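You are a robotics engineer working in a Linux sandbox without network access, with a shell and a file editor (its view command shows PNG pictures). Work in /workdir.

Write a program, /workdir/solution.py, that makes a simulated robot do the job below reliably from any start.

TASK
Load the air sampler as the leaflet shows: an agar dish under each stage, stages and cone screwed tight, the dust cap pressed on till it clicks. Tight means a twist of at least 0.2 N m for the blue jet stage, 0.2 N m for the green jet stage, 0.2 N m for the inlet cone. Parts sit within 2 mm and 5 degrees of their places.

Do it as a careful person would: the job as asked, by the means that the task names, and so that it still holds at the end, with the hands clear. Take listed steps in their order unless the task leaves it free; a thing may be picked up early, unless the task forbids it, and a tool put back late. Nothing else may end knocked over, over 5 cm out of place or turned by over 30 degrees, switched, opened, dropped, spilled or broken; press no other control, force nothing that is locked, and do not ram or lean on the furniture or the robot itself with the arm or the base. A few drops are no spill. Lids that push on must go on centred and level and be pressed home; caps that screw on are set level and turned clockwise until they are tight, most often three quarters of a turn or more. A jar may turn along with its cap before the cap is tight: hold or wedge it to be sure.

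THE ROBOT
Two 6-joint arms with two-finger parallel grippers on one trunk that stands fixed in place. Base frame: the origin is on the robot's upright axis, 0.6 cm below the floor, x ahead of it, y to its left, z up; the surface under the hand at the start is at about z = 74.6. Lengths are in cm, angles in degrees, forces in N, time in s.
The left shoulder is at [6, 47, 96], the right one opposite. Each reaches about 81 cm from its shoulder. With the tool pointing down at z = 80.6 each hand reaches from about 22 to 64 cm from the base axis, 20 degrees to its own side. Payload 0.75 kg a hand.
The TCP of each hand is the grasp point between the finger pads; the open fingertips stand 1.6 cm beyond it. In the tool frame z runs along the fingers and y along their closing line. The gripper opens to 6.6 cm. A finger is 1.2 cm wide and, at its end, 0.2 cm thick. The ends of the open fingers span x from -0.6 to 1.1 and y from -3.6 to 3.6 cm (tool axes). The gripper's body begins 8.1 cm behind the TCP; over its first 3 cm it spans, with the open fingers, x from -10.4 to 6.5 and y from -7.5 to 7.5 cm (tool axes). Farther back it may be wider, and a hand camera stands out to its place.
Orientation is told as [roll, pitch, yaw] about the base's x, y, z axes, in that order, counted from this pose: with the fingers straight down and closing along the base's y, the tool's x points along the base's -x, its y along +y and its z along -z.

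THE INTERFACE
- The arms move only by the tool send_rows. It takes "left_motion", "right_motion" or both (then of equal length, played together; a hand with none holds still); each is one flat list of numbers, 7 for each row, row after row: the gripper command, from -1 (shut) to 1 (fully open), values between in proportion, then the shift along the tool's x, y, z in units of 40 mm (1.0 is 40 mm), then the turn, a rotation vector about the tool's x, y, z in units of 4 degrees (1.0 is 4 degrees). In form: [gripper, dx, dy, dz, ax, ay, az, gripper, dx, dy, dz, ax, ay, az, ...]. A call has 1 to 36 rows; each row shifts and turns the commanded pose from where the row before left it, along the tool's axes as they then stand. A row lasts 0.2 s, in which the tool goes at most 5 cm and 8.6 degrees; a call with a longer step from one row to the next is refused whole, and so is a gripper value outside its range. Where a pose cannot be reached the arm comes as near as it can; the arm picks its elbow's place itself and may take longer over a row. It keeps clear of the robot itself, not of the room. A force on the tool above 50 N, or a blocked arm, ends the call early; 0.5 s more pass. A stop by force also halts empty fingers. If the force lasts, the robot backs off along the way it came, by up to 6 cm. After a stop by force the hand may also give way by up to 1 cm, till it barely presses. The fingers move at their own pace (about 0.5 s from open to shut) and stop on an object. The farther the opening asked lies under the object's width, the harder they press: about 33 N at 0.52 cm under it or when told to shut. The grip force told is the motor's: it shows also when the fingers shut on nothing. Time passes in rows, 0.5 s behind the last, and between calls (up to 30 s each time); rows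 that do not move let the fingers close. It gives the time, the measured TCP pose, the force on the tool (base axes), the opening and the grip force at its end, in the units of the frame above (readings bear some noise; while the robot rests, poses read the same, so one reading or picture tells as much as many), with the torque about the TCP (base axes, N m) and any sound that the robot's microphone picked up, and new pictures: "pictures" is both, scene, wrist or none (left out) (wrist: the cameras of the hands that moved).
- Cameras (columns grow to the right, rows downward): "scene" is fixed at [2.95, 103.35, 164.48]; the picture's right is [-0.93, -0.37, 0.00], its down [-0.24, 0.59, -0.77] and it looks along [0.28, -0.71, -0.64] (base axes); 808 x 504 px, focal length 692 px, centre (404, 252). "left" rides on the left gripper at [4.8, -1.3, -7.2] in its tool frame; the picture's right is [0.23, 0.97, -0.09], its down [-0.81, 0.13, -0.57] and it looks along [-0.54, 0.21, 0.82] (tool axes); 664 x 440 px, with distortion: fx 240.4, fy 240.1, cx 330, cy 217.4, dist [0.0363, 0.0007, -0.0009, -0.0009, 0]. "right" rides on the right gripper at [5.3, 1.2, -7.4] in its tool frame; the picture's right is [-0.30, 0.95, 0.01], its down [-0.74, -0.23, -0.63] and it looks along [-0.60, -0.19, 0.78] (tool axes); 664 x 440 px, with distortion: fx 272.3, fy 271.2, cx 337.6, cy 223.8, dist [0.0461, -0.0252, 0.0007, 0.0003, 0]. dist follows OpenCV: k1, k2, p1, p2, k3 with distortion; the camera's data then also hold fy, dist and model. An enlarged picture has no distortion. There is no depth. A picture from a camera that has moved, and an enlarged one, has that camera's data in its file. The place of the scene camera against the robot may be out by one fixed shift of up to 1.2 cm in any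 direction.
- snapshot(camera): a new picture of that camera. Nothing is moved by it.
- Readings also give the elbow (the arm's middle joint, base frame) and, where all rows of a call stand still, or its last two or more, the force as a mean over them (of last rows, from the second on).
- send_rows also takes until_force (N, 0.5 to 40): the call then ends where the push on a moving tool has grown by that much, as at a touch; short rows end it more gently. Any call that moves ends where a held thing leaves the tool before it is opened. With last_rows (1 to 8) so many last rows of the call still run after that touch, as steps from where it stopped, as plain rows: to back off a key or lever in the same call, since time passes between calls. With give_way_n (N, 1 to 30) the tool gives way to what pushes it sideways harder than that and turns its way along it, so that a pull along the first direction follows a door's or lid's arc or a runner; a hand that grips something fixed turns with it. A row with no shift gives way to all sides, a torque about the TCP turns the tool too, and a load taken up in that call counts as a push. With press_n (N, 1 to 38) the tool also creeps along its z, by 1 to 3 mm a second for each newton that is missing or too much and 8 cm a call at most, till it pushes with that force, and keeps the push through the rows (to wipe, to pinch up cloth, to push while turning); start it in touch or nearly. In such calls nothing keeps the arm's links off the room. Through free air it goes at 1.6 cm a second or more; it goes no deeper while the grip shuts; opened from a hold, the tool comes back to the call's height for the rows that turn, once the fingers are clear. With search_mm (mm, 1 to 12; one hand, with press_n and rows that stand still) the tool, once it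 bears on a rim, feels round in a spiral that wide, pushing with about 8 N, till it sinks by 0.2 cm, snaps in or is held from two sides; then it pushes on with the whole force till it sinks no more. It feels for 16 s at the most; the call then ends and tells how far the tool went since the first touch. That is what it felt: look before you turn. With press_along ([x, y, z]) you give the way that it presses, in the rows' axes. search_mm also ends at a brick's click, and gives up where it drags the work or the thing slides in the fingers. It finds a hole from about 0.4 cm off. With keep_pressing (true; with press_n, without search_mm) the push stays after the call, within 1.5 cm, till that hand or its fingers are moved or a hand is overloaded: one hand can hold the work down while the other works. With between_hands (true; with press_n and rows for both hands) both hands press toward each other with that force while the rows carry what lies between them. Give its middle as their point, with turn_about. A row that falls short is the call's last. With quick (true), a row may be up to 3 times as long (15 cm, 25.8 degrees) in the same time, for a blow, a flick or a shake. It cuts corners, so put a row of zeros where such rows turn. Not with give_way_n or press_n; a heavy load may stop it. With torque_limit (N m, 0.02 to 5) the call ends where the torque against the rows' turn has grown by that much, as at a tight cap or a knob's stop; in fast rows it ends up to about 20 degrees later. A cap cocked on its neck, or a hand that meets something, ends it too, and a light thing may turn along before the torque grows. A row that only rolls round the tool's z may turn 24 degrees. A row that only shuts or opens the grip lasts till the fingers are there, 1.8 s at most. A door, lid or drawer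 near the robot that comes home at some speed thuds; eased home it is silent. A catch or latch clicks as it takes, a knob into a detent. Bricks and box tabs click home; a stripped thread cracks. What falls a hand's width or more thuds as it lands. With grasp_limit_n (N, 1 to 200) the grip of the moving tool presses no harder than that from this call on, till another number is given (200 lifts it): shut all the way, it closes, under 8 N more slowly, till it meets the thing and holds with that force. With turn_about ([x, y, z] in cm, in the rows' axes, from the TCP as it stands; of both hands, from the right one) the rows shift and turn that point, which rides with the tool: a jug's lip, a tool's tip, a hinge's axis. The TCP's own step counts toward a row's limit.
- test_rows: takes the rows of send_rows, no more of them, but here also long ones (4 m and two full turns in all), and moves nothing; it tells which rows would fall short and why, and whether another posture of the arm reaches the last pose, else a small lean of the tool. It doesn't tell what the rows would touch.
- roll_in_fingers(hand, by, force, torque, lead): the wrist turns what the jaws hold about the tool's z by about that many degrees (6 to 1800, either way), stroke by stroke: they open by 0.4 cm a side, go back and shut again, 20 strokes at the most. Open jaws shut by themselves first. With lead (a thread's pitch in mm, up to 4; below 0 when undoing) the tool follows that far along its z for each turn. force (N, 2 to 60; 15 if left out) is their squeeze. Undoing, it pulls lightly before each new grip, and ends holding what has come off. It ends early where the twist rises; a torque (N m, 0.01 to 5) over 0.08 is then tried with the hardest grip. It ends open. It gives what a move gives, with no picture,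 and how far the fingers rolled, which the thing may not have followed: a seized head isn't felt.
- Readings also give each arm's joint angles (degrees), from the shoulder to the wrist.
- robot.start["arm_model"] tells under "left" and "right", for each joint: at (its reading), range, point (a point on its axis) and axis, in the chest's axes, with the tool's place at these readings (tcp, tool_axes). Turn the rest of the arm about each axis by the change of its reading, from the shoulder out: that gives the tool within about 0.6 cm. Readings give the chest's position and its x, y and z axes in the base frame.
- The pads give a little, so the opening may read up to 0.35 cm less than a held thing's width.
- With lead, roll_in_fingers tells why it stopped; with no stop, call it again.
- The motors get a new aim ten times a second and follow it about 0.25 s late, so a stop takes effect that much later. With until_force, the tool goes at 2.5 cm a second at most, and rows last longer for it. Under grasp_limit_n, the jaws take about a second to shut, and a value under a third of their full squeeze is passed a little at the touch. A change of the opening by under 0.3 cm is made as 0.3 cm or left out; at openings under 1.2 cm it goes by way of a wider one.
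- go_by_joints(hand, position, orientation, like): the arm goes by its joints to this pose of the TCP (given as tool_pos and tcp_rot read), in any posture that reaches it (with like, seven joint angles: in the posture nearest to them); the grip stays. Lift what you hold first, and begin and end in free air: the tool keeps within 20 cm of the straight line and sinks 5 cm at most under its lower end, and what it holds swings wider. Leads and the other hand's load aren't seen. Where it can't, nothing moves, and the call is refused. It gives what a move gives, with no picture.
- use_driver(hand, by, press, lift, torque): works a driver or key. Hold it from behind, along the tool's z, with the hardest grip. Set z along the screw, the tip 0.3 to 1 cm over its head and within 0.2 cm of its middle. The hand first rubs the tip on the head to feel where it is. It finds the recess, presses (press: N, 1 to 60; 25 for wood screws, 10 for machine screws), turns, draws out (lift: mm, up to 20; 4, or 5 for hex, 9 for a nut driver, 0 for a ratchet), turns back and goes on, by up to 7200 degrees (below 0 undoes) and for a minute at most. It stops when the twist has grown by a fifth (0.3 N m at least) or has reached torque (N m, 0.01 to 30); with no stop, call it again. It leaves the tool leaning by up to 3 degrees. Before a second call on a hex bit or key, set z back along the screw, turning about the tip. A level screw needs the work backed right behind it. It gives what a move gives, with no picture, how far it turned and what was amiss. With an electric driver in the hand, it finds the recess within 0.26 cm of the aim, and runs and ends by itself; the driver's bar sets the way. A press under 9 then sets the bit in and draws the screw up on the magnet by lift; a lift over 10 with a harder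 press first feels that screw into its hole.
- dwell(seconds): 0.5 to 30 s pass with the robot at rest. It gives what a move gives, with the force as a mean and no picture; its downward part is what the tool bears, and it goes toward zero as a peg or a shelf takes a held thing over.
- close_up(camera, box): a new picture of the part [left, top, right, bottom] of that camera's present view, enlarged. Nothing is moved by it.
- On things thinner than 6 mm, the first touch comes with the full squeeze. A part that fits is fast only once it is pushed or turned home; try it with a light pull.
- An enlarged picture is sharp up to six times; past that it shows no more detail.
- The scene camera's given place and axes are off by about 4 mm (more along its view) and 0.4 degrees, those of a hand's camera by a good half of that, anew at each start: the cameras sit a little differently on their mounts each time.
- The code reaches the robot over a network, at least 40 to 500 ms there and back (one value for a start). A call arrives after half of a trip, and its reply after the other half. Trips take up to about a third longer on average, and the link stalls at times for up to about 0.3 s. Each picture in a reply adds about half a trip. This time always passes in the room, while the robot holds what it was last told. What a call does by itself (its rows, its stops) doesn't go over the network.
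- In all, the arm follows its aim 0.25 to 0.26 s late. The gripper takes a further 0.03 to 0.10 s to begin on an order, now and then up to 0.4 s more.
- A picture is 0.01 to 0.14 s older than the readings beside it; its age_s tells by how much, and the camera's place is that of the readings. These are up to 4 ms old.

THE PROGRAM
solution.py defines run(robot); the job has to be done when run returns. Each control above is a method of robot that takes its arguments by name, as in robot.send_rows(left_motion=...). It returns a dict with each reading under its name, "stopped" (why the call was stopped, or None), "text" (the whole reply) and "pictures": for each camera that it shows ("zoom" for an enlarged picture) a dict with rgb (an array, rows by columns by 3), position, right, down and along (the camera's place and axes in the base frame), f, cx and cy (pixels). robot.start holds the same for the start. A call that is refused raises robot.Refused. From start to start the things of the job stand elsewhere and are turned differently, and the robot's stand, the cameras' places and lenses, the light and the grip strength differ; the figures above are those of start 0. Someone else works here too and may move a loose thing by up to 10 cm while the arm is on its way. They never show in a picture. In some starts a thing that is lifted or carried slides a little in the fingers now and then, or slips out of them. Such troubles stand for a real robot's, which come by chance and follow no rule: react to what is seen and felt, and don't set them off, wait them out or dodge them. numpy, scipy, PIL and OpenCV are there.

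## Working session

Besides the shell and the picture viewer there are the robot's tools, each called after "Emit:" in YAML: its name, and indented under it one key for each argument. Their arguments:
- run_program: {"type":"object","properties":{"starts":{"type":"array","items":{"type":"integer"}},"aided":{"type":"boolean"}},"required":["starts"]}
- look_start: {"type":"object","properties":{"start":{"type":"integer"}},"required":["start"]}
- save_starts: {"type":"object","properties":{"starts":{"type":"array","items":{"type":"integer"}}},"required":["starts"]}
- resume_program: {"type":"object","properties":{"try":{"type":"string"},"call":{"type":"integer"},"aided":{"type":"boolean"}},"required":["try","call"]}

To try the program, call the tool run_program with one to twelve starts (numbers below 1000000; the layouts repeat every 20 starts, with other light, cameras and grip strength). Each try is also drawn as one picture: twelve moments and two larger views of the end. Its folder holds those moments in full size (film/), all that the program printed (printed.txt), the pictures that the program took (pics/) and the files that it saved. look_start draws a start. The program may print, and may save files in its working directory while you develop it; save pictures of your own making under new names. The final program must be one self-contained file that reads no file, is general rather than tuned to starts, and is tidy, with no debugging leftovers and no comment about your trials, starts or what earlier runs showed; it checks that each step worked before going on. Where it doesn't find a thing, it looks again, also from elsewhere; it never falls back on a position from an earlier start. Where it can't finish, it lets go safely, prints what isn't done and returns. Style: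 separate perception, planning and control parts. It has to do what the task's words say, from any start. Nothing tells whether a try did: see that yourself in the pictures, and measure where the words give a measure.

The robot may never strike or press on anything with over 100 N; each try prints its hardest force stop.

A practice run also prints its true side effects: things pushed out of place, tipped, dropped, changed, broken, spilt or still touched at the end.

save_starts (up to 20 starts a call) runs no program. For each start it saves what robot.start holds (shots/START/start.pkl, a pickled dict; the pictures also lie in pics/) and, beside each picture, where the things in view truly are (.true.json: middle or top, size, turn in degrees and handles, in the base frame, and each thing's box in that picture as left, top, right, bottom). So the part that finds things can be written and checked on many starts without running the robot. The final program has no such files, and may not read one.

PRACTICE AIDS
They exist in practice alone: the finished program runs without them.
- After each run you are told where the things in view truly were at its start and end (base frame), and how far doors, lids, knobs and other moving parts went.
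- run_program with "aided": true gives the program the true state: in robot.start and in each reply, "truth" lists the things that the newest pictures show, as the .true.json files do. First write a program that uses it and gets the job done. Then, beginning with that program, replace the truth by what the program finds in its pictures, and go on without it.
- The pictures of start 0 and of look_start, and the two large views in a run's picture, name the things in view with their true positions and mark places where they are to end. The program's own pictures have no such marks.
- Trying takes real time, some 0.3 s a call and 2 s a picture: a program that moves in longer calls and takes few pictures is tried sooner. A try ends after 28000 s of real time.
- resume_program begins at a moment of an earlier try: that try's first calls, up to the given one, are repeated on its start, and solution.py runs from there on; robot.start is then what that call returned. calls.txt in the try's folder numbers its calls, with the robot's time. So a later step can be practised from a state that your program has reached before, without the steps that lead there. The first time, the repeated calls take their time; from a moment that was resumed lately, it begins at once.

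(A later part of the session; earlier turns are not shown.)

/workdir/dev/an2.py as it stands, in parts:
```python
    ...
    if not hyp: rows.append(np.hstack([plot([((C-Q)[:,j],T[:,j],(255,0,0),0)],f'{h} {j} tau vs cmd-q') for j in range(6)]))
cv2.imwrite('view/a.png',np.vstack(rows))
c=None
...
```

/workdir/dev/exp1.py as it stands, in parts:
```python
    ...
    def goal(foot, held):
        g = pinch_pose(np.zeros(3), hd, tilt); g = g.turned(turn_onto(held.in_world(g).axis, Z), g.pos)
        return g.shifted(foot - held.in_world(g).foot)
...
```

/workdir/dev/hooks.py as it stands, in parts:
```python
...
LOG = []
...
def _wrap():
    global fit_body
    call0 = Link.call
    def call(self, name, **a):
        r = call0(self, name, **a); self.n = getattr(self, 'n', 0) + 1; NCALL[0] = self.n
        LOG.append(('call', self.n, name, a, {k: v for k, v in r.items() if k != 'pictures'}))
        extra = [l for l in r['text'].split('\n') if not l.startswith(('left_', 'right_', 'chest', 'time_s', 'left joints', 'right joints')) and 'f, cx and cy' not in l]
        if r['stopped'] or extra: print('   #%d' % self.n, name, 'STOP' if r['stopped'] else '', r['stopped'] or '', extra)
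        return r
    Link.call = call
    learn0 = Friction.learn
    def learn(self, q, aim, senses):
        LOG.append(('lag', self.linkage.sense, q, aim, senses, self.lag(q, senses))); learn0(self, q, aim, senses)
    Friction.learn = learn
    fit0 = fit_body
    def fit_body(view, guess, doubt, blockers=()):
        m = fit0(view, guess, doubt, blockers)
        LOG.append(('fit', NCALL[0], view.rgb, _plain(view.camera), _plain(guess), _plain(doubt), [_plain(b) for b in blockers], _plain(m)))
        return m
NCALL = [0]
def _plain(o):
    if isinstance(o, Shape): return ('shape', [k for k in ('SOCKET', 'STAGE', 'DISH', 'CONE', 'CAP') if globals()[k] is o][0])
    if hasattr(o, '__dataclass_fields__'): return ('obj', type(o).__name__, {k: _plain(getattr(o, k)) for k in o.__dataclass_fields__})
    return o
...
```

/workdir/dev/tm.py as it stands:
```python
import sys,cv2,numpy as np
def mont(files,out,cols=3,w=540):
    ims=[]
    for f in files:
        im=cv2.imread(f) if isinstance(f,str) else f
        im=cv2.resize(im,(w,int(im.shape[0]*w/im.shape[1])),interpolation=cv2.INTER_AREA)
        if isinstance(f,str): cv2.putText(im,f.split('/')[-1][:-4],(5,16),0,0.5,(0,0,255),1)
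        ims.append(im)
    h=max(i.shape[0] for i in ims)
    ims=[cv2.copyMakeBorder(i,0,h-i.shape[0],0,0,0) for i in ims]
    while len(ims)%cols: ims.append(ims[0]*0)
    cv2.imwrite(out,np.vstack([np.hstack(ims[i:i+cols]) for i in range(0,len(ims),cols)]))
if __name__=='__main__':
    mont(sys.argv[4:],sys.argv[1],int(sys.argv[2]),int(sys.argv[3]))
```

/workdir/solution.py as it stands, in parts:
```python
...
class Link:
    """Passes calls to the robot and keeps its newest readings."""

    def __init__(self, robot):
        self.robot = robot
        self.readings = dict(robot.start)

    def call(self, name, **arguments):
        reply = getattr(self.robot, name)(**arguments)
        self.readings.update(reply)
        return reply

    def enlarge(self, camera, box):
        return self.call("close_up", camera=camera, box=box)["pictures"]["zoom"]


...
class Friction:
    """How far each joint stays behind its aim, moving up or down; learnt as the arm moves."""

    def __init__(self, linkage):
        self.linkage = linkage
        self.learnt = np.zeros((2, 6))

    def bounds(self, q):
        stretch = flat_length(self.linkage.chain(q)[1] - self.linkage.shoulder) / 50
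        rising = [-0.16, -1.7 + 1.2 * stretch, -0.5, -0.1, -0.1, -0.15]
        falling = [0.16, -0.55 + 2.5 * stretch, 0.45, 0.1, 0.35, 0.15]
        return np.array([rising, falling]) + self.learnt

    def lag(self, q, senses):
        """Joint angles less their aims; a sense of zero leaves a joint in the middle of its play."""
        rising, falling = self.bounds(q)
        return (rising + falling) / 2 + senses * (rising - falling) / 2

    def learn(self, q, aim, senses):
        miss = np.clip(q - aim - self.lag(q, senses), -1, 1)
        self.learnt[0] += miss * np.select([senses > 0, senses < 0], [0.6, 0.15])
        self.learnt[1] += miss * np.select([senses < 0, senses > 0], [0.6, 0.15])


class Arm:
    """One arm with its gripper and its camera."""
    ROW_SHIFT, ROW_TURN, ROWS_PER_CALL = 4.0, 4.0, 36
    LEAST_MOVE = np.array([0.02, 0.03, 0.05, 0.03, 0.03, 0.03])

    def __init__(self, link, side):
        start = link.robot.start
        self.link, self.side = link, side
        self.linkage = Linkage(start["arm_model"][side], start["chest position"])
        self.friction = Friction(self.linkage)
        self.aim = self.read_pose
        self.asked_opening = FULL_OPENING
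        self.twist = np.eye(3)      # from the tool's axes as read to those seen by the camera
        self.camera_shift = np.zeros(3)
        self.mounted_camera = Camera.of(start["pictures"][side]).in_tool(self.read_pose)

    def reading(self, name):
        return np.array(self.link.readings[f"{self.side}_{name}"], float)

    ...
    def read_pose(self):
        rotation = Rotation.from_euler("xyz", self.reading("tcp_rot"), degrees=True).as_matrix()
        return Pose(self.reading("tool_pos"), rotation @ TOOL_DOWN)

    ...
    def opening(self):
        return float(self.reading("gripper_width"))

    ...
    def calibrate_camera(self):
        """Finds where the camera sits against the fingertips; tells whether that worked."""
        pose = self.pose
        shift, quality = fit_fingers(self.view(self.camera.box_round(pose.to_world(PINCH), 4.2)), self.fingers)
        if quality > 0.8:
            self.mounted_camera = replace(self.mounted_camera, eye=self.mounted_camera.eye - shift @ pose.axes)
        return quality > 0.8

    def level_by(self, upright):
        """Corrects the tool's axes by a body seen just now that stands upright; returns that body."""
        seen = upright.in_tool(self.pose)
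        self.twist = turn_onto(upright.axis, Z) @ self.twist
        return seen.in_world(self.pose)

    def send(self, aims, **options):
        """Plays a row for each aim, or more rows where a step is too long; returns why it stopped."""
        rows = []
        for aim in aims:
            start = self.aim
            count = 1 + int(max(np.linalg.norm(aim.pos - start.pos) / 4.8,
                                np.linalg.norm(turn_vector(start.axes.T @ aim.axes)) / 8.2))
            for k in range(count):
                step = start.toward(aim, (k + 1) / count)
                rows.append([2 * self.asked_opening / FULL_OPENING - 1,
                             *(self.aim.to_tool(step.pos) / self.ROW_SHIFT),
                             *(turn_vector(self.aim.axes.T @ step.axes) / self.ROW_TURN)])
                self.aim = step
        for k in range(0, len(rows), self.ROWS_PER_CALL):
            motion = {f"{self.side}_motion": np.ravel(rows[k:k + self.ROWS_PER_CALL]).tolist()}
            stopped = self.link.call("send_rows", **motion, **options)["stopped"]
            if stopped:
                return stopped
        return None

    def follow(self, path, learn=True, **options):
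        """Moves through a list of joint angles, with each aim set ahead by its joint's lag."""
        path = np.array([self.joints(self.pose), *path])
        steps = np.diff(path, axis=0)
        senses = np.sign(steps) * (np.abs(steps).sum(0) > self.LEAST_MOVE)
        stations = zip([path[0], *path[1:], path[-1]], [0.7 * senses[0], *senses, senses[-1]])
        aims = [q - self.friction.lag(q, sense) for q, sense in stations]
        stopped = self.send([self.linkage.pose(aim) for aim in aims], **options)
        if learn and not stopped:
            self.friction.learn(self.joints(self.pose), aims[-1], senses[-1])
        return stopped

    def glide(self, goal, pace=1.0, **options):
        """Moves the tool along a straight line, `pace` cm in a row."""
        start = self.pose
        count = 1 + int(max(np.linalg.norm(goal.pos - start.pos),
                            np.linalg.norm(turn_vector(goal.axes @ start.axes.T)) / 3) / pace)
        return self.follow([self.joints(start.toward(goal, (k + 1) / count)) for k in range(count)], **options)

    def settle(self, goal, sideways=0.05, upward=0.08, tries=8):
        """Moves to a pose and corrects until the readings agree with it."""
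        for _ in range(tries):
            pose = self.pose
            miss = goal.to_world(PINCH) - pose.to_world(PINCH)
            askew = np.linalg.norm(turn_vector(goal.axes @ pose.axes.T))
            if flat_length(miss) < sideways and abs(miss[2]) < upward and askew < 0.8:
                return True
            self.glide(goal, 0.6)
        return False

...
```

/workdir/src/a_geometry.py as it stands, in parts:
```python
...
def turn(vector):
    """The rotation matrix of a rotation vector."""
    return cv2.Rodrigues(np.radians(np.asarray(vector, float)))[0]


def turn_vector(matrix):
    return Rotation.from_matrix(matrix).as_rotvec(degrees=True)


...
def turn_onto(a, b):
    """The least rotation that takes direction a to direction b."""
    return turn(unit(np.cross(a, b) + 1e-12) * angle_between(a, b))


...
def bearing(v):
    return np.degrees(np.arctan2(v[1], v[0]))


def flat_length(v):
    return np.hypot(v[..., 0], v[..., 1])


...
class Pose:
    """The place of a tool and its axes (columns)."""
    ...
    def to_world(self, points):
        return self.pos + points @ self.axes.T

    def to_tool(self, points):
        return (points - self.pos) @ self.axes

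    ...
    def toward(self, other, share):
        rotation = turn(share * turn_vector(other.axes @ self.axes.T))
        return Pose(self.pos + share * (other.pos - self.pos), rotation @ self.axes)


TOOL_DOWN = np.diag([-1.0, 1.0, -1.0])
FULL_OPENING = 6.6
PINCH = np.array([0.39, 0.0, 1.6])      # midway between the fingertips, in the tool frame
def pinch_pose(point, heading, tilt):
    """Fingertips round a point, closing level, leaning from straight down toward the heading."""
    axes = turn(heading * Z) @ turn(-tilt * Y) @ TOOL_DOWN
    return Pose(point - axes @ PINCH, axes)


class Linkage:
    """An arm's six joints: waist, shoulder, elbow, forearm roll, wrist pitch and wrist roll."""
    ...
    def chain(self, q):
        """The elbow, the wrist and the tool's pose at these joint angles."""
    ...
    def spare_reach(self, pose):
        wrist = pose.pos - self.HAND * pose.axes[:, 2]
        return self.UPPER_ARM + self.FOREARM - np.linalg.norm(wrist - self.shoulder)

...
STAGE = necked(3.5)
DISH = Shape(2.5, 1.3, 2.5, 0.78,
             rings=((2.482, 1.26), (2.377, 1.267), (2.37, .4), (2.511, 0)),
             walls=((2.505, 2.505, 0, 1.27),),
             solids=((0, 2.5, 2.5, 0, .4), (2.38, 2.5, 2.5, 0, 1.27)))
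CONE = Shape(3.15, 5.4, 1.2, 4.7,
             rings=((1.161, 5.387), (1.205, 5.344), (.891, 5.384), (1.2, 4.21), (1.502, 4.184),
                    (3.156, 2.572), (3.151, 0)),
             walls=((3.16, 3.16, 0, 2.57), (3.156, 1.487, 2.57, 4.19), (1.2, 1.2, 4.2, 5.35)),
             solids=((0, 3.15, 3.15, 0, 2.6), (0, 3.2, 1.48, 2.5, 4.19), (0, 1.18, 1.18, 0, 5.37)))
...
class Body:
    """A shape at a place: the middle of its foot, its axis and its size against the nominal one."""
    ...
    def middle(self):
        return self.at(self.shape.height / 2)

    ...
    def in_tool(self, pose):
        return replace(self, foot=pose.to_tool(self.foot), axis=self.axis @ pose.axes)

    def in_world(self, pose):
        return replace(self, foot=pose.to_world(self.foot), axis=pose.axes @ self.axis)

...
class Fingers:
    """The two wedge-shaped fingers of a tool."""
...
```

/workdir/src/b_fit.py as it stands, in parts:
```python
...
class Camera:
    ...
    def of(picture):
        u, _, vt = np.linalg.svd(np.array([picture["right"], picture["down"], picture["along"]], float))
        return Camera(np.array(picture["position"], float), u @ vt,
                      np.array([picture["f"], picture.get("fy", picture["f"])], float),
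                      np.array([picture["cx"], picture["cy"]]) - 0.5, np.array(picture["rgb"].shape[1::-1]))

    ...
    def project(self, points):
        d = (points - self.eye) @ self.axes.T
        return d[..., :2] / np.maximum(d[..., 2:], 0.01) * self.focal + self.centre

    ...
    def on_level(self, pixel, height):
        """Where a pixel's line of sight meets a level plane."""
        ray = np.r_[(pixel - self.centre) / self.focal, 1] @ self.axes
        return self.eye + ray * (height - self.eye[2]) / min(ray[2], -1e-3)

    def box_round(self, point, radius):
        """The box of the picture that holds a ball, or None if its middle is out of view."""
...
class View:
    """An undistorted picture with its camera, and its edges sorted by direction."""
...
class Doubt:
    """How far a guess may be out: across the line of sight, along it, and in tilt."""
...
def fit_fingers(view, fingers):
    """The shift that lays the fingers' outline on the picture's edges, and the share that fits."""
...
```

```bash
cd /workdir && cat > src/e_control.py <<'E'
# ======================================================================================
# Control: the link to the robot, and arms that make up for their joints' friction
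# ======================================================================================

class Mishap(Exception):
    """A step went wrong; another attempt may mend it."""


class Link:
    """Passes calls to the robot and keeps its newest readings."""

    def __init__(self, robot):
        self.robot = robot
        self.readings = dict(robot.start)

    def call(self, name, **arguments):
        reply = getattr(self.robot, name)(**arguments)
        self.readings.update(reply)
        return reply


class Friction:
    """How far each joint stays behind its aim, moving up or down; learnt as the arm moves."""
    LEARNING_RATE = np.array([0.3, 0.6, 0.35, 0.15, 0.25, 0.15])

    def __init__(self, linkage):
        self.linkage = linkage
        self.learnt = np.zeros((2, 6))

    def bounds(self, q):
        stretch = flat_length(self.linkage.chain(q)[1] - self.linkage.shoulder) / 50
        rising = [-0.16, -1.7 + 1.3 * stretch, -0.5, -0.08, -0.05, -0.15]
        falling = [0.16, -0.55 + 2.6 * stretch, 0.45, 0.08, 0.3, 0.15]
        return np.array([rising, falling]) + self.learnt

    def lag(self, q, senses):
        """Joint angles less their aims; a sense of zero leaves a joint in the middle of its play."""
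        rising, falling = self.bounds(q)
        return (rising + falling) / 2 + senses * (rising - falling) / 2

    def learn(self, q, aim, senses):
        miss = np.clip(q - aim - self.lag(q, senses), -0.8, 0.8) * self.LEARNING_RATE
        self.learnt[0] += miss * np.select([senses > 0, senses < 0], [1, 0.5])
        self.learnt[1] += miss * np.select([senses < 0, senses > 0], [1, 0.5])


class Arm:
    """One arm with its gripper and its camera."""
    ROW_SHIFT, ROW_TURN, ROWS_PER_CALL = 4.0, 4.0, 36
    LEAST_MOVE = np.array([0.035, 0.04, 0.07, 0.08, 0.08, 0.3])
    NUDGE = np.array([0, 0, 0, 0, 0, 2.5])      # a small roll makes the motors take up a tiny change of aim

    def __init__(self, link, side):
        start = link.robot.start
        self.link, self.side = link, side
        self.linkage = Linkage(start["arm_model"][side], start["chest position"])
        self.friction = Friction(self.linkage)
        self.aim = self.read_pose
        self.asked_opening = FULL_OPENING
        self.twist = np.eye(3)      # from the tool's axes as read to those seen by the camera
        self.mounted_camera = Camera.of(start["pictures"][side]).in_tool(self.read_pose)

    def reading(self, name):
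        return np.array(self.link.readings[f"{self.side}_{name}"], float)

    @property
    def read_pose(self):
        rotation = Rotation.from_euler("xyz", self.reading("tcp_rot"), degrees=True).as_matrix()
        return Pose(self.reading("tool_pos"), rotation @ TOOL_DOWN)

    @property
    def pose(self):
        read = self.read_pose
        return Pose(read.pos, self.twist @ read.axes)

    @property
    def opening(self):
        return float(self.reading("gripper_width"))

    @property
    def fingers(self):
        return Fingers(self.pose, self.opening)

    @property
    def camera(self):
        return self.mounted_camera.in_world(self.pose)

    def joints(self, pose):
        return self.linkage.joints(Pose(pose.pos, self.twist.T @ pose.axes))

    def view(self, box=None):
        """An enlarged part of the camera's picture, or the whole of it."""
        box = box or [0, 0, *self.camera.size.tolist()]
        picture = self.link.call("close_up", camera=self.side, box=box)["pictures"]["zoom"]
        return View(picture["rgb"], replace(Camera.of(picture), eye=self.camera.eye, axes=self.camera.axes))

    def calibrate_camera(self):
        """Finds where the camera sits against the fingertips; tells whether that worked."""
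        pose = self.pose
        shift, quality = fit_fingers(self.view(self.camera.box_round(pose.to_world(PINCH), 4.2)), self.fingers)
        if quality > 0.8:
            self.mounted_camera = replace(self.mounted_camera, eye=self.mounted_camera.eye - shift @ pose.axes)
        return quality > 0.8

    def level_by(self, upright):
        """Corrects the tool's axes by a body seen just now that stands upright; returns that body."""
        seen = upright.in_tool(self.pose)
        self.twist = turn_onto(upright.axis, Z) @ self.twist
        return seen.in_world(self.pose)

    def send(self, aims, **options):
        """Plays a row for each aim, or more rows where a step is too long."""
        rows = []
        for aim in aims:
            start = self.aim
            count = 1 + int(max(np.linalg.norm(aim.pos - start.pos) / 4.8,
                                np.linalg.norm(turn_vector(start.axes.T @ aim.axes)) / 8.2))
            for k in range(count):
                step = start.toward(aim, (k + 1) / count)
                rows.append([2 * self.asked_opening / FULL_OPENING - 1,
                             *(self.aim.to_tool(step.pos) / self.ROW_SHIFT),
                             *(turn_vector(self.aim.axes.T @ step.axes) / self.ROW_TURN)])
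                self.aim = step
        for k in range(0, len(rows), self.ROWS_PER_CALL):
            motion = {f"{self.side}_motion": np.ravel(rows[k:k + self.ROWS_PER_CALL]).tolist()}
            stopped = self.link.call("send_rows", **motion, **options)["stopped"]
            if stopped:
                self.aim = self.read_pose
                raise Mishap(stopped)

    def follow(self, path, free=True, nudge=False, **options):
        """Moves through a list of joint angles, with each aim set ahead by its joint's lag."""
        path = np.array([self.joints(self.pose), *path])
        steps = np.diff(path, axis=0)
        senses = np.sign(steps) * (np.abs(steps).sum(0) > self.LEAST_MOVE)
        aims = [q - self.friction.lag(q, sense) for q, sense in zip(path, [0.7 * senses[0], *senses])]
        last = aims.pop()
        aims += [last + nudge * self.NUDGE, last, last]
        self.send([self.linkage.pose(aim) for aim in aims], **options)
        if free:
            self.friction.learn(self.joints(self.pose), last, senses[-1])

    def glide(self, goal, pace=1.0, **options):
        """Moves the tool along a straight line, `pace` cm in a row."""
        start = self.pose
        count = 1 + int(max(np.linalg.norm(goal.pos - start.pos),
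                            np.linalg.norm(turn_vector(goal.axes @ start.axes.T)) / 3) / pace)
        self.follow([self.joints(start.toward(goal, (k + 1) / count)) for k in range(count)], **options)

    def settle(self, goal, sideways=0.06, upward=0.1, tries=8):
        """Moves to a pose and corrects until the readings agree with it."""
        for attempt in range(tries):
            pose = self.pose
            miss = goal.to_world(PINCH) - pose.to_world(PINCH)
            askew = np.linalg.norm(turn_vector(goal.axes @ pose.axes.T))
            if max(flat_length(miss) / sideways, abs(miss[2]) / upward, askew) < 1 + attempt / tries:
                return
            self.glide(goal, 0.6, nudge=True)

    def set_fingers(self, opening, force=200, rows=4):
        self.asked_opening = min(opening, FULL_OPENING)
        self.send([self.aim] * rows, grasp_limit_n=force)


E
cat > src/c_find.py <<'E'


def rectify(view, camera):
    """The picture as another camera at the same place would show it."""
    pixels = np.stack(np.meshgrid(*map(np.arange, camera.size)), -1)
    rays = np.dstack([(pixels - camera.centre) / camera.focal, np.ones(pixels.shape[:2])]) @ camera.axes
    source = view.camera.project(camera.eye + rays).astype(np.float32)
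    return View(cv2.remap(view.rgb, source, None, cv2.INTER_CUBIC, borderValue=(255, 255, 255)), camera)


def find_circles(view, middle, reach):
    """The middles of level circles near a point, as they would lie at its height; the clearest first."""
    density, border = 7, 40
    eye, side = view.camera.eye, int(2 * reach * density)
    above = Camera(eye, np.diag([1.0, -1, -1]), np.full(2, density * (eye - middle)[2]),
                   side / 2 + border + density * (eye - middle)[:2] * [1, -1], np.full(2, side + 2 * border))
    nearness = 1 / (1 + (rectify(view, above).gaps / 1.3) ** 2)
    score = np.zeros((side, side), np.float32)
    for radius in np.arange(6, border - 2, 0.7):
        total = np.zeros_like(score)
        for k in range(2 * View.DIRECTIONS):
            angle = np.pi * k / View.DIRECTIONS
            left, top = (border + int(round(radius * f(angle))) for f in (np.cos, np.sin))
            total += nearness[k % View.DIRECTIONS, top:top + side, left:left + side]
        score = np.maximum(score, total / (2 * View.DIRECTIONS))
    circles = []
    while score.max() > 0.6:
        pixel = cv2.minMaxLoc(score)[3]
        circles.append((above.on_level(np.array(pixel), middle[2]), score.max()))
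        cv2.circle(score, pixel, int(3.2 * density), 0, -1)
    return circles


E
cat > dev/exp4.py <<'E'

def look_pose(arm, point, distance, heading, tilt):
    axes = pinch_pose(point, heading, tilt).axes
    return Pose(point - axes @ (arm.mounted_camera.eye + distance * turn(-13 * Y) @ Z), axes)
def vantage(arm, point, distance):
    hd = bearing(point - arm.linkage.shoulder)
    for tilt in range(0, 50, 5):
        p = look_pose(arm, point, distance, hd, tilt)
        if arm.linkage.spare_reach(p) > 3: return p
def jmove(a, goal):
    q0, q1 = a.joints(a.pose), a.joints(goal); n = 1 + int(np.abs(q1 - q0).max() / 4)
    a.follow([q0 + (q1 - q0) * (k + 1) / n for k in range(n)])
def park(a):
    hd = 20 * np.sign(a.linkage.shoulder[1])
    jmove(a, pinch_pose(a.linkage.shoulder + turn(hd * Z) @ [29, 0, 6], hd, 0))
def keep(tag, v, *x): LOG.append((tag, NCALL[0], v.rgb, _plain(v.camera), *x))
def run(robot):
    link = Link(robot); L, R = Arm(link, 'left'), Arm(link, 'right')
    for a in (L, R): print(a.calibrate_camera()); park(a)
    found = []
    for a, sg in ((L, 1), (R, -1)):
        first = True
        for spot in ((38, 18), (56, 26), (56, 0)):
            spot = np.array([spot[0], sg * spot[1], 75.5]); a.twist = np.eye(3)
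            jmove(a, vantage(a, spot, 36)); v = a.view(); keep('wide', v, spot)
            best = None
            for c, sc in find_circles(v, spot, 26)[:8]:
                box = a.camera.box_round(c, 6)
                if box is None: continue
                z = a.view(box); keep('zoom', z, c, sc)
                if first and best is None:
                    ms = [fit_body0(z, Body(sh, c - Z * sh.height / 2, Z, 1.), Doubt(1.5, 6, 4), (a.fingers,)) for sh in (STAGE, DISH, CONE)]
                    m = max(ms, key=lambda m: m.quality)
                    if m.quality > .8: best = m.body
            if best is not None:
                first = False
                for d in (34, 21):
                    jmove(a, vantage(a, best.middle, d)); z = a.view(a.camera.box_round(best.middle, 5.5))
                    m = fit_body(z, best, Doubt(2, 3, 4), (a.fingers,)); best = m.body
                    print('gauge', d, '%.2f' % m.quality, best.shape.height, best.foot, np.degrees(best.axis[:2]), a.camera.eye, a.pose.pos); keep('gauge', z, _plain(best), _plain(a.pose))
                jmove(a, vantage(a, best.middle, 36))
        for tilt in (10, 45):
            jmove(a, pinch_pose(np.array([34 + tilt / 5, sg * 8, 104]), 0, tilt)); keep('leaf', a.view())
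        park(a)
E
python3 - <<'E'
s=open('dev/hooks.py').read()
s=s.replace("    global fit_body\n","    global fit_body, fit_body0\n").replace("    fit0 = fit_body\n","    fit0 = fit_body0 = fit_body\n")
open('dev/hooks.py','w').write(s)
E
cat src/a_geometry.py src/b_fit.py src/c_find.py src/e_control.py dev/exp4.py dev/hooks.py > solution.py; rm dev/prof*.pkl; df -h . | tail -1
```

```text
/dev/vda        252G  2.0G   80G   3% /
```

Emit:
run_program:
  starts: [0,2,3,4,7,8,9,10,14,15,19,6]

```text
start 0: the program ran to its end; ended at 96 s after 52 calls; force stops 0; side effects: none; picture: runs/009_start0/film.png
truly, at the start (base frame, cm): yellow agar dish middle [45.1, -4.4, 75.2], turned -152.0 degrees; red agar dish middle [47.0, 45.0, 75.2], turned -59.0 degrees; brown agar dish middle [55.8, 25.9, 75.2], turned -14.0 degrees; blue jet stage middle [36.3, 7.2, 76.3], turned 36.0 degrees; green jet stage middle [38.9, -11.7, 76.3], turned 171.0 degrees; inlet cone middle [54.6, 5.2, 77.2], turned -38.0 degrees; orange dust cap middle [38.2, 36.3, 75.3], turned -20.0 degrees; leaflet middle [72.5, 12.8, 87.0], turned -96.0 degrees
truly, at the end (base frame, cm): yellow agar dish middle [45.1, -4.4, 75.2], turned -152.0 degrees; red agar dish middle [47.0, 45.0, 75.2], turned -59.0 degrees; brown agar dish middle [55.8, 25.9, 75.2], turned -14.0 degrees; blue jet stage middle [36.3, 7.2, 76.3], turned 36.0 degrees; inlet cone middle [54.6, 5.2, 77.2], turned -38.0 degrees; orange dust cap middle [38.2, 36.3, 75.3], turned -20.0 degrees; crusted electrode middle [43.9, -76.6, 75.3], turned -84.0 degrees
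True
True

start 2: the program ran to its end; ended at 82 s after 50 calls; force stops 0; side effects: none; picture: runs/009_start2/film.png
truly, at the start (base frame, cm): yellow agar dish middle [53.9, 23.2, 74.3], turned 62.0 degrees; red agar dish middle [33.3, -3.2, 74.3], turned 171.0 degrees; brown agar dish middle [34.1, -15.3, 74.3], turned 80.0 degrees; blue jet stage middle [73.1, -24.6, 75.5], turned 177.0 degrees; green jet stage middle [52.9, -26.3, 75.5], turned -23.0 degrees; inlet cone middle [58.9, -16.4, 76.4], turned -62.0 degrees; orange dust cap middle [46.4, 15.0, 74.5], turned -171.0 degrees
truly, at the end (base frame, cm): yellow agar dish middle [53.9, 23.2, 74.3], turned 62.0 degrees; red agar dish middle [33.3, -3.2, 74.3], turned 171.0 degrees; brown agar dish middle [34.1, -15.3, 74.3], turned 80.0 degrees; blue jet stage middle [73.1, -24.6, 75.5], turned 177.0 degrees; green jet stage middle [52.9, -26.3, 75.5], turned -23.0 degrees; inlet cone middle [58.9, -16.4, 76.4], turned -62.0 degrees; orange dust cap middle [46.4, 15.0, 74.5], turned -171.0 degrees
True
True

start 3: the program ran to its end; ended at 87 s after 59 calls; force stops 0; side effects: none; picture: runs/009_start3/film.png
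truly, at the start (base frame, cm): brown agar dish middle [40.5, 14.9, 74.4], turned 84.0 degrees; yellow agar dish middle [48.5, 33.5, 74.4], turned -33.0 degrees; red agar dish middle [61.9, -14.9, 74.4], turned 29.0 degrees; blue jet stage middle [61.4, 5.2, 75.6], turned 69.0 degrees; green jet stage middle [42.6, -28.1, 75.6], turned -114.0 degrees; inlet cone middle [54.8, -24.8, 76.6], turned 58.0 degrees; orange dust cap middle [32.6, 0.1, 74.6], turned 121.0 degrees
truly, at the end (base frame, cm): brown agar dish middle [40.5, 14.9, 74.4], turned 84.0 degrees; yellow agar dish middle [48.5, 33.5, 74.4], turned -33.0 degrees; red agar dish middle [61.9, -14.9, 74.4], turned 29.0 degrees; blue jet stage middle [61.4, 5.2, 75.6], turned 69.0 degrees; green jet stage middle [42.6, -28.1, 75.6], turned -114.0 degrees; inlet cone middle [54.8, -24.8, 76.6], turned 58.0 degrees; orange dust cap middle [32.6, 0.1, 74.6], turned 121.0 degrees
True
True
gauge 34 0.81 3.5 [46.34 -3.23 79.96] [0.43 0.21] [ 35.79 -14.82 111.49] [ 41.15 -11.04 105.86]
gauge 21 0.80 3.5 [46.78 -2.81 79.33] [-0.01  0.19] [ 40.72  -9.25 101.16] [45.73 -5.8  95.01]

start 4: the program ran to its end; ended at 94 s after 52 calls; force stops 0; side effects: none; picture: runs/009_start4/film.png
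truly, at the start (base frame, cm): red agar dish middle [40.2, 10.3, 74.8], turned -14.0 degrees; brown agar dish middle [45.7, -41.3, 74.8], turned -135.0 degrees; yellow agar dish middle [46.9, 21.8, 74.8], turned 7.0 degrees; blue jet stage middle [53.0, -5.5, 75.8], turned -17.0 degrees; green jet stage middle [26.7, -38.8, 75.8], turned 146.0 degrees; inlet cone middle [51.7, -21.7, 76.7], turned 147.0 degrees; orange dust cap middle [30.2, -2.7, 74.9], turned 144.0 degrees
truly, at the end (base frame, cm): red agar dish middle [40.2, 10.3, 74.8], turned -14.0 degrees; brown agar dish middle [45.7, -41.3, 74.8], turned -135.0 degrees; yellow agar dish middle [46.9, 21.8, 74.8], turned 7.0 degrees; blue jet stage middle [53.0, -5.5, 75.8], turned -17.0 degrees; green jet stage middle [26.7, -38.8, 75.8], turned 146.0 degrees; inlet cone middle [51.7, -21.7, 76.7], turned 147.0 degrees; orange dust cap middle [30.2, -2.7, 74.9], turned 144.0 degrees
True
True

start 7: the program ran to its end; ended at 80 s after 42 calls; force stops 0; side effects: none; picture: runs/009_start7/film.png
truly, at the start (base frame, cm): yellow agar dish middle [58.2, 35.0, 74.7], turned 122.0 degrees; red agar dish middle [42.2, 23.3, 74.7], turned 0.0 degrees; brown agar dish middle [41.7, 36.1, 74.7], turned -100.0 degrees; blue jet stage middle [40.2, -2.1, 75.8], turned 161.0 degrees; green jet stage middle [36.9, -13.2, 75.8], turned 110.0 degrees; inlet cone middle [62.1, 2.9, 76.7], turned -150.0 degrees; orange dust cap middle [60.9, 14.7, 74.8], turned -148.0 degrees
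truly, at the end (base frame, cm): yellow agar dish middle [58.2, 35.0, 74.7], turned 122.0 degrees; red agar dish middle [42.2, 23.3, 74.7], turned 0.0 degrees; brown agar dish middle [41.7, 36.1, 74.7], turned -100.0 degrees; blue jet stage middle [40.2, -2.1, 75.8], turned 161.0 degrees; green jet stage middle [36.9, -13.2, 75.8], turned 110.0 degrees; inlet cone middle [62.1, 2.9, 76.7], turned -150.0 degrees; orange dust cap middle [60.9, 14.7, 74.8], turned -148.0 degrees
True
True

start 8: the program ran to its end; ended at 92 s after 49 calls; force stops 0; side effects: none; picture: runs/009_start8/film.png
truly, at the start (base frame, cm): brown agar dish middle [59.1, 22.1, 74.5], turned 16.0 degrees; yellow agar dish middle [61.2, 39.0, 74.5], turned -160.0 degrees; red agar dish middle [52.7, -2.8, 74.5], turned 133.0 degrees; blue jet stage middle [61.0, -22.7, 75.6], turned -121.0 degrees; green jet stage middle [36.5, -21.4, 75.6], turned -170.0 degrees; inlet cone middle [61.2, 9.9, 76.5], turned 86.0 degrees; orange dust cap middle [37.2, 4.0, 74.7], turned 70.0 degrees
truly, at the end (base frame, cm): brown agar dish middle [59.1, 22.1, 74.5], turned 16.0 degrees; yellow agar dish middle [61.2, 39.0, 74.5], turned -160.0 degrees; red agar dish middle [52.7, -2.8, 74.5], turned 133.0 degrees; blue jet stage middle [61.0, -22.7, 75.6], turned -121.0 degrees; green jet stage middle [36.5, -21.4, 75.6], turned -170.0 degrees; inlet cone middle [61.2, 9.9, 76.5], turned 86.0 degrees; orange dust cap middle [37.2, 4.0, 74.7], turned 70.0 degrees
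True
True

start 9: the program ran to its end; ended at 87 s after 50 calls; force stops 0; side effects: none; picture: runs/009_start9/film.png
truly, at the start (base frame, cm): red agar dish middle [35.6, -2.4, 74.3], turned -70.0 degrees; brown agar dish middle [49.0, 15.6, 74.3], turned 157.0 degrees; yellow agar dish middle [72.7, -28.6, 74.3], turned -139.0 degrees; blue jet stage middle [52.3, -23.8, 75.4], turned 89.0 degrees; green jet stage middle [45.9, -35.3, 75.4], turned -127.0 degrees; inlet cone middle [62.9, -2.3, 76.4], turned -93.0 degrees; orange dust cap middle [40.5, 25.0, 74.4], turned 46.0 degrees
truly, at the end (base frame, cm): red agar dish middle [35.6, -2.4, 74.3], turned -70.0 degrees; brown agar dish middle [49.0, 15.6, 74.3], turned 157.0 degrees; yellow agar dish middle [72.7, -28.6, 74.3], turned -139.0 degrees; blue jet stage middle [52.3, -23.8, 75.4], turned 89.0 degrees; green jet stage middle [45.9, -35.3, 75.4], turned -127.0 degrees; inlet cone middle [62.9, -2.3, 76.4], turned -93.0 degrees; orange dust cap middle [40.5, 25.0, 74.4], turned 46.0 degrees
True
True

start 10: the program ran to its end; ended at 86 s after 46 calls; force stops 0; side effects: none; picture: runs/009_start10/film.png
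truly, at the start (base frame, cm): brown agar dish middle [61.6, 11.8, 75.5], turned 100.0 degrees; yellow agar dish middle [65.8, 24.8, 75.5], turned -55.0 degrees; red agar dish middle [29.9, 5.4, 75.5], turned -114.0 degrees; blue jet stage middle [56.6, -18.4, 76.7], turned -52.0 degrees; green jet stage middle [41.6, 3.8, 76.7], turned -170.0 degrees; inlet cone middle [40.2, -14.7, 77.7], turned -53.0 degrees; orange dust cap middle [55.4, -31.5, 75.7], turned 0.0 degrees
truly, at the end (base frame, cm): brown agar dish middle [61.6, 11.8, 75.5], turned 100.0 degrees; yellow agar dish middle [65.8, 24.8, 75.5], turned -55.0 degrees; red agar dish middle [29.9, 5.4, 75.5], turned -114.0 degrees; blue jet stage middle [56.6, -18.4, 76.7], turned -52.0 degrees; green jet stage middle [41.6, 3.8, 76.7], turned -170.0 degrees; inlet cone middle [40.2, -14.7, 77.7], turned -53.0 degrees; orange dust cap middle [55.4, -31.5, 75.7], turned 0.0 degrees
True
True

start 14: the program ran to its end; ended at 89 s after 45 calls; force stops 0; side effects: none; picture: runs/009_start14/film.png
truly, at the start (base frame, cm): red agar dish middle [45.3, 24.3, 74.5], turned 96.0 degrees; yellow agar dish middle [66.5, -32.9, 74.5], turned -4.0 degrees; brown agar dish middle [47.6, 17.4, 74.5], turned -98.0 degrees; blue jet stage middle [43.2, -7.3, 75.6], turned 79.0 degrees; green jet stage middle [31.6, -22.0, 75.6], turned 161.0 degrees; inlet cone middle [64.8, -1.7, 76.6], turned -143.0 degrees; orange dust cap middle [60.5, 23.7, 74.7], turned -102.0 degrees
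truly, at the end (base frame, cm): red agar dish middle [45.3, 24.3, 74.5], turned 96.0 degrees; yellow agar dish middle [66.5, -32.9, 74.5], turned -4.0 degrees; brown agar dish middle [47.6, 17.4, 74.5], turned -98.0 degrees; blue jet stage middle [43.2, -7.3, 75.6], turned 79.0 degrees; green jet stage middle [31.6, -22.0, 75.6], turned 161.0 degrees; inlet cone middle [64.8, -1.7, 76.6], turned -143.0 degrees; orange dust cap middle [60.5, 23.7, 74.7], turned -102.0 degrees
True
True

start 15: the program ran to its end; ended at 80 s after 57 calls; force stops 0; side effects: none; picture: runs/009_start15/film.png
truly, at the start (base frame, cm): red agar dish middle [48.4, 9.5, 75.5], turned -174.0 degrees; yellow agar dish middle [50.1, 24.9, 75.5], turned 167.0 degrees; brown agar dish middle [52.2, -17.8, 75.5], turned 91.0 degrees; blue jet stage middle [62.1, 4.4, 76.6], turned -85.0 degrees; green jet stage middle [33.5, -31.2, 76.6], turned -126.0 degrees; inlet cone middle [34.3, -4.8, 77.7], turned 14.0 degrees; orange dust cap middle [60.5, -18.3, 75.6], turned 51.0 degrees
truly, at the end (base frame, cm): red agar dish middle [48.4, 9.5, 75.5], turned -174.0 degrees; yellow agar dish middle [50.1, 24.9, 75.5], turned 167.0 degrees; blue jet stage middle [62.1, 4.4, 76.6], turned -85.0 degrees; green jet stage middle [33.5, -31.2, 76.6], turned -126.0 degrees; inlet cone middle [34.3, -4.8, 77.7], turned 14.0 degrees; orange dust cap middle [60.5, -18.3, 75.6], turned 51.0 degrees
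True
True
gauge 34 0.83 3.5 [45.3  -7.52 80.91] [-0.99 -0.5 ] [ 36.16 -16.66 113.65] [ 41.53 -13.12 107.58]
gauge 21 0.86 3.5 [45.52 -7.25 80.26] [-1.19 -0.32] [ 40.68 -12.04 102.66] [45.62 -8.89 96.02]

start 19: the program ran to its end; ended at 86 s after 48 calls; force stops 0; side effects: none; picture: runs/009_start19/film.png
truly, at the start (base frame, cm): red agar dish middle [57.8, -23.0, 74.2], turned 64.0 degrees; yellow agar dish middle [33.3, -7.2, 74.2], turned 67.0 degrees; brown agar dish middle [62.3, 15.2, 74.2], turned 132.0 degrees; blue jet stage middle [62.1, -1.3, 75.4], turned -142.0 degrees; green jet stage middle [39.2, -27.4, 75.4], turned -5.0 degrees; inlet cone middle [29.3, -22.8, 76.4], turned 96.0 degrees; orange dust cap middle [42.3, 7.3, 74.4], turned 103.0 degrees
truly, at the end (base frame, cm): red agar dish middle [57.8, -23.0, 74.2], turned 64.0 degrees; yellow agar dish middle [33.3, -7.2, 74.2], turned 67.0 degrees; brown agar dish middle [62.3, 15.2, 74.2], turned 132.0 degrees; blue jet stage middle [62.1, -1.3, 75.4], turned -142.0 degrees; green jet stage middle [39.2, -27.4, 75.4], turned -5.0 degrees; inlet cone middle [29.3, -22.8, 76.4], turned 96.0 degrees; orange dust cap middle [42.3, 7.3, 74.4], turned 103.0 degrees
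True
True

start 6: the program ran to its end; ended at 85 s after 49 calls; force stops 0; side effects: none; picture: runs/009_start6/film.png
truly, at the start (base frame, cm): red agar dish middle [56.3, 22.9, 74.6], turned -54.0 degrees; brown agar dish middle [57.0, 33.5, 74.6], turned 168.0 degrees; yellow agar dish middle [49.3, 34.1, 74.6], turned -138.0 degrees; blue jet stage middle [33.7, 2.7, 75.8], turned -148.0 degrees; green jet stage middle [32.6, 19.1, 75.8], turned 118.0 degrees; inlet cone middle [51.5, -6.1, 76.8], turned 56.0 degrees; orange dust cap middle [43.2, -3.1, 74.7], turned -32.0 degrees
truly, at the end (base frame, cm): red agar dish middle [56.3, 22.9, 74.6], turned -54.0 degrees; brown agar dish middle [57.0, 33.5, 74.6], turned 168.0 degrees; yellow agar dish middle [49.3, 34.1, 74.6], turned -138.0 degrees; blue jet stage middle [33.7, 2.7, 75.8], turned -148.0 degrees; green jet stage middle [32.6, 19.1, 75.8], turned 118.0 degrees; inlet cone middle [51.5, -6.1, 76.8], turned 56.0 degrees; orange dust cap middle [43.2, -3.1, 74.7], turned -32.0 degrees; crusted electrode middle [51.3, -81.9, 74.7], turned -80.0 degrees
True
True
```

```bash
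cd /workdir && sed -i 's/above.on_level(np.array(pixel), middle\[2\])/above.on_level(np.array(pixel) + border, middle[2])/' src/c_find.py && cat > dev/ld.py <<'E'
import pickle, glob, json, sys, os, time
sys.path.insert(0, '/workdir/dev')
from tm import mont
for f in sorted(glob.glob('/workdir/src/[a-z]_*.py')): exec(open(f).read())
np.set_printoptions(precision=2, suppress=True, linewidth=220)
def un(o):
    if isinstance(o, tuple) and len(o) and isinstance(o[0], str):
        if o[0] == 'shape': return globals()[o[1]]
        if o[0] == 'obj': return globals()[o[1]](**{k: un(v) for k, v in o[2].items()})
        if o[0] == 'png': return cv2.imdecode(o[1], 1)
    if isinstance(o, list): return [un(v) for v in o]
    if isinstance(o, dict): return {k: un(v) for k, v in o.items()}
    return o
def log(run): return pickle.load(open(f'/workdir/runs/{run}/log.pkl', 'rb'))
def truth(s):
    T = {}
    for c in ('scene', 'left', 'right'):
        j = json.load(open(f'/workdir/shots/{s % 20}/pics/000_{c}.true.json'))
        for t in (j if isinstance(j, list) else j['things']): T[t['name']] = t
    return T
def bgr(rgb): return np.ascontiguousarray(rgb[..., ::-1])
E
cat > dev/t_circ.py <<'E'
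exec(open('/workdir/dev/ld.py').read())
ims=[];lf=[]
for s in (0,2,8,14):
    for e in log(f'009_start{s}'):
        if e[0]=='wide':
            v=View(e[2],un(e[3])); t=time.time(); C=find_circles(v,e[4],26); im=bgr(e[2])
            for c,sc in C:
                p=v.camera.project(c).astype(int); cv2.circle(im,tuple(p.tolist()),4,(0,0,255),-1)
            im=np.ascontiguousarray(im[::-1,::-1])
            for c,sc in C:
                p=v.camera.size-v.camera.project(c).astype(int); cv2.putText(im,'%.2f'%sc,tuple((p+[12,-12]).tolist()),0,.9,(0,0,255),2)
            ims.append(im)
        if e[0]=='leaf': lf.append(np.ascontiguousarray(bgr(e[2])[::-1,::-1]))
print(time.time()-t)
mont(ims,'view/a.png',6,330); mont(lf,'view/b.png',4,450)
E
python3 dev/t_circ.py
```

```text
0.10216832160949707
```

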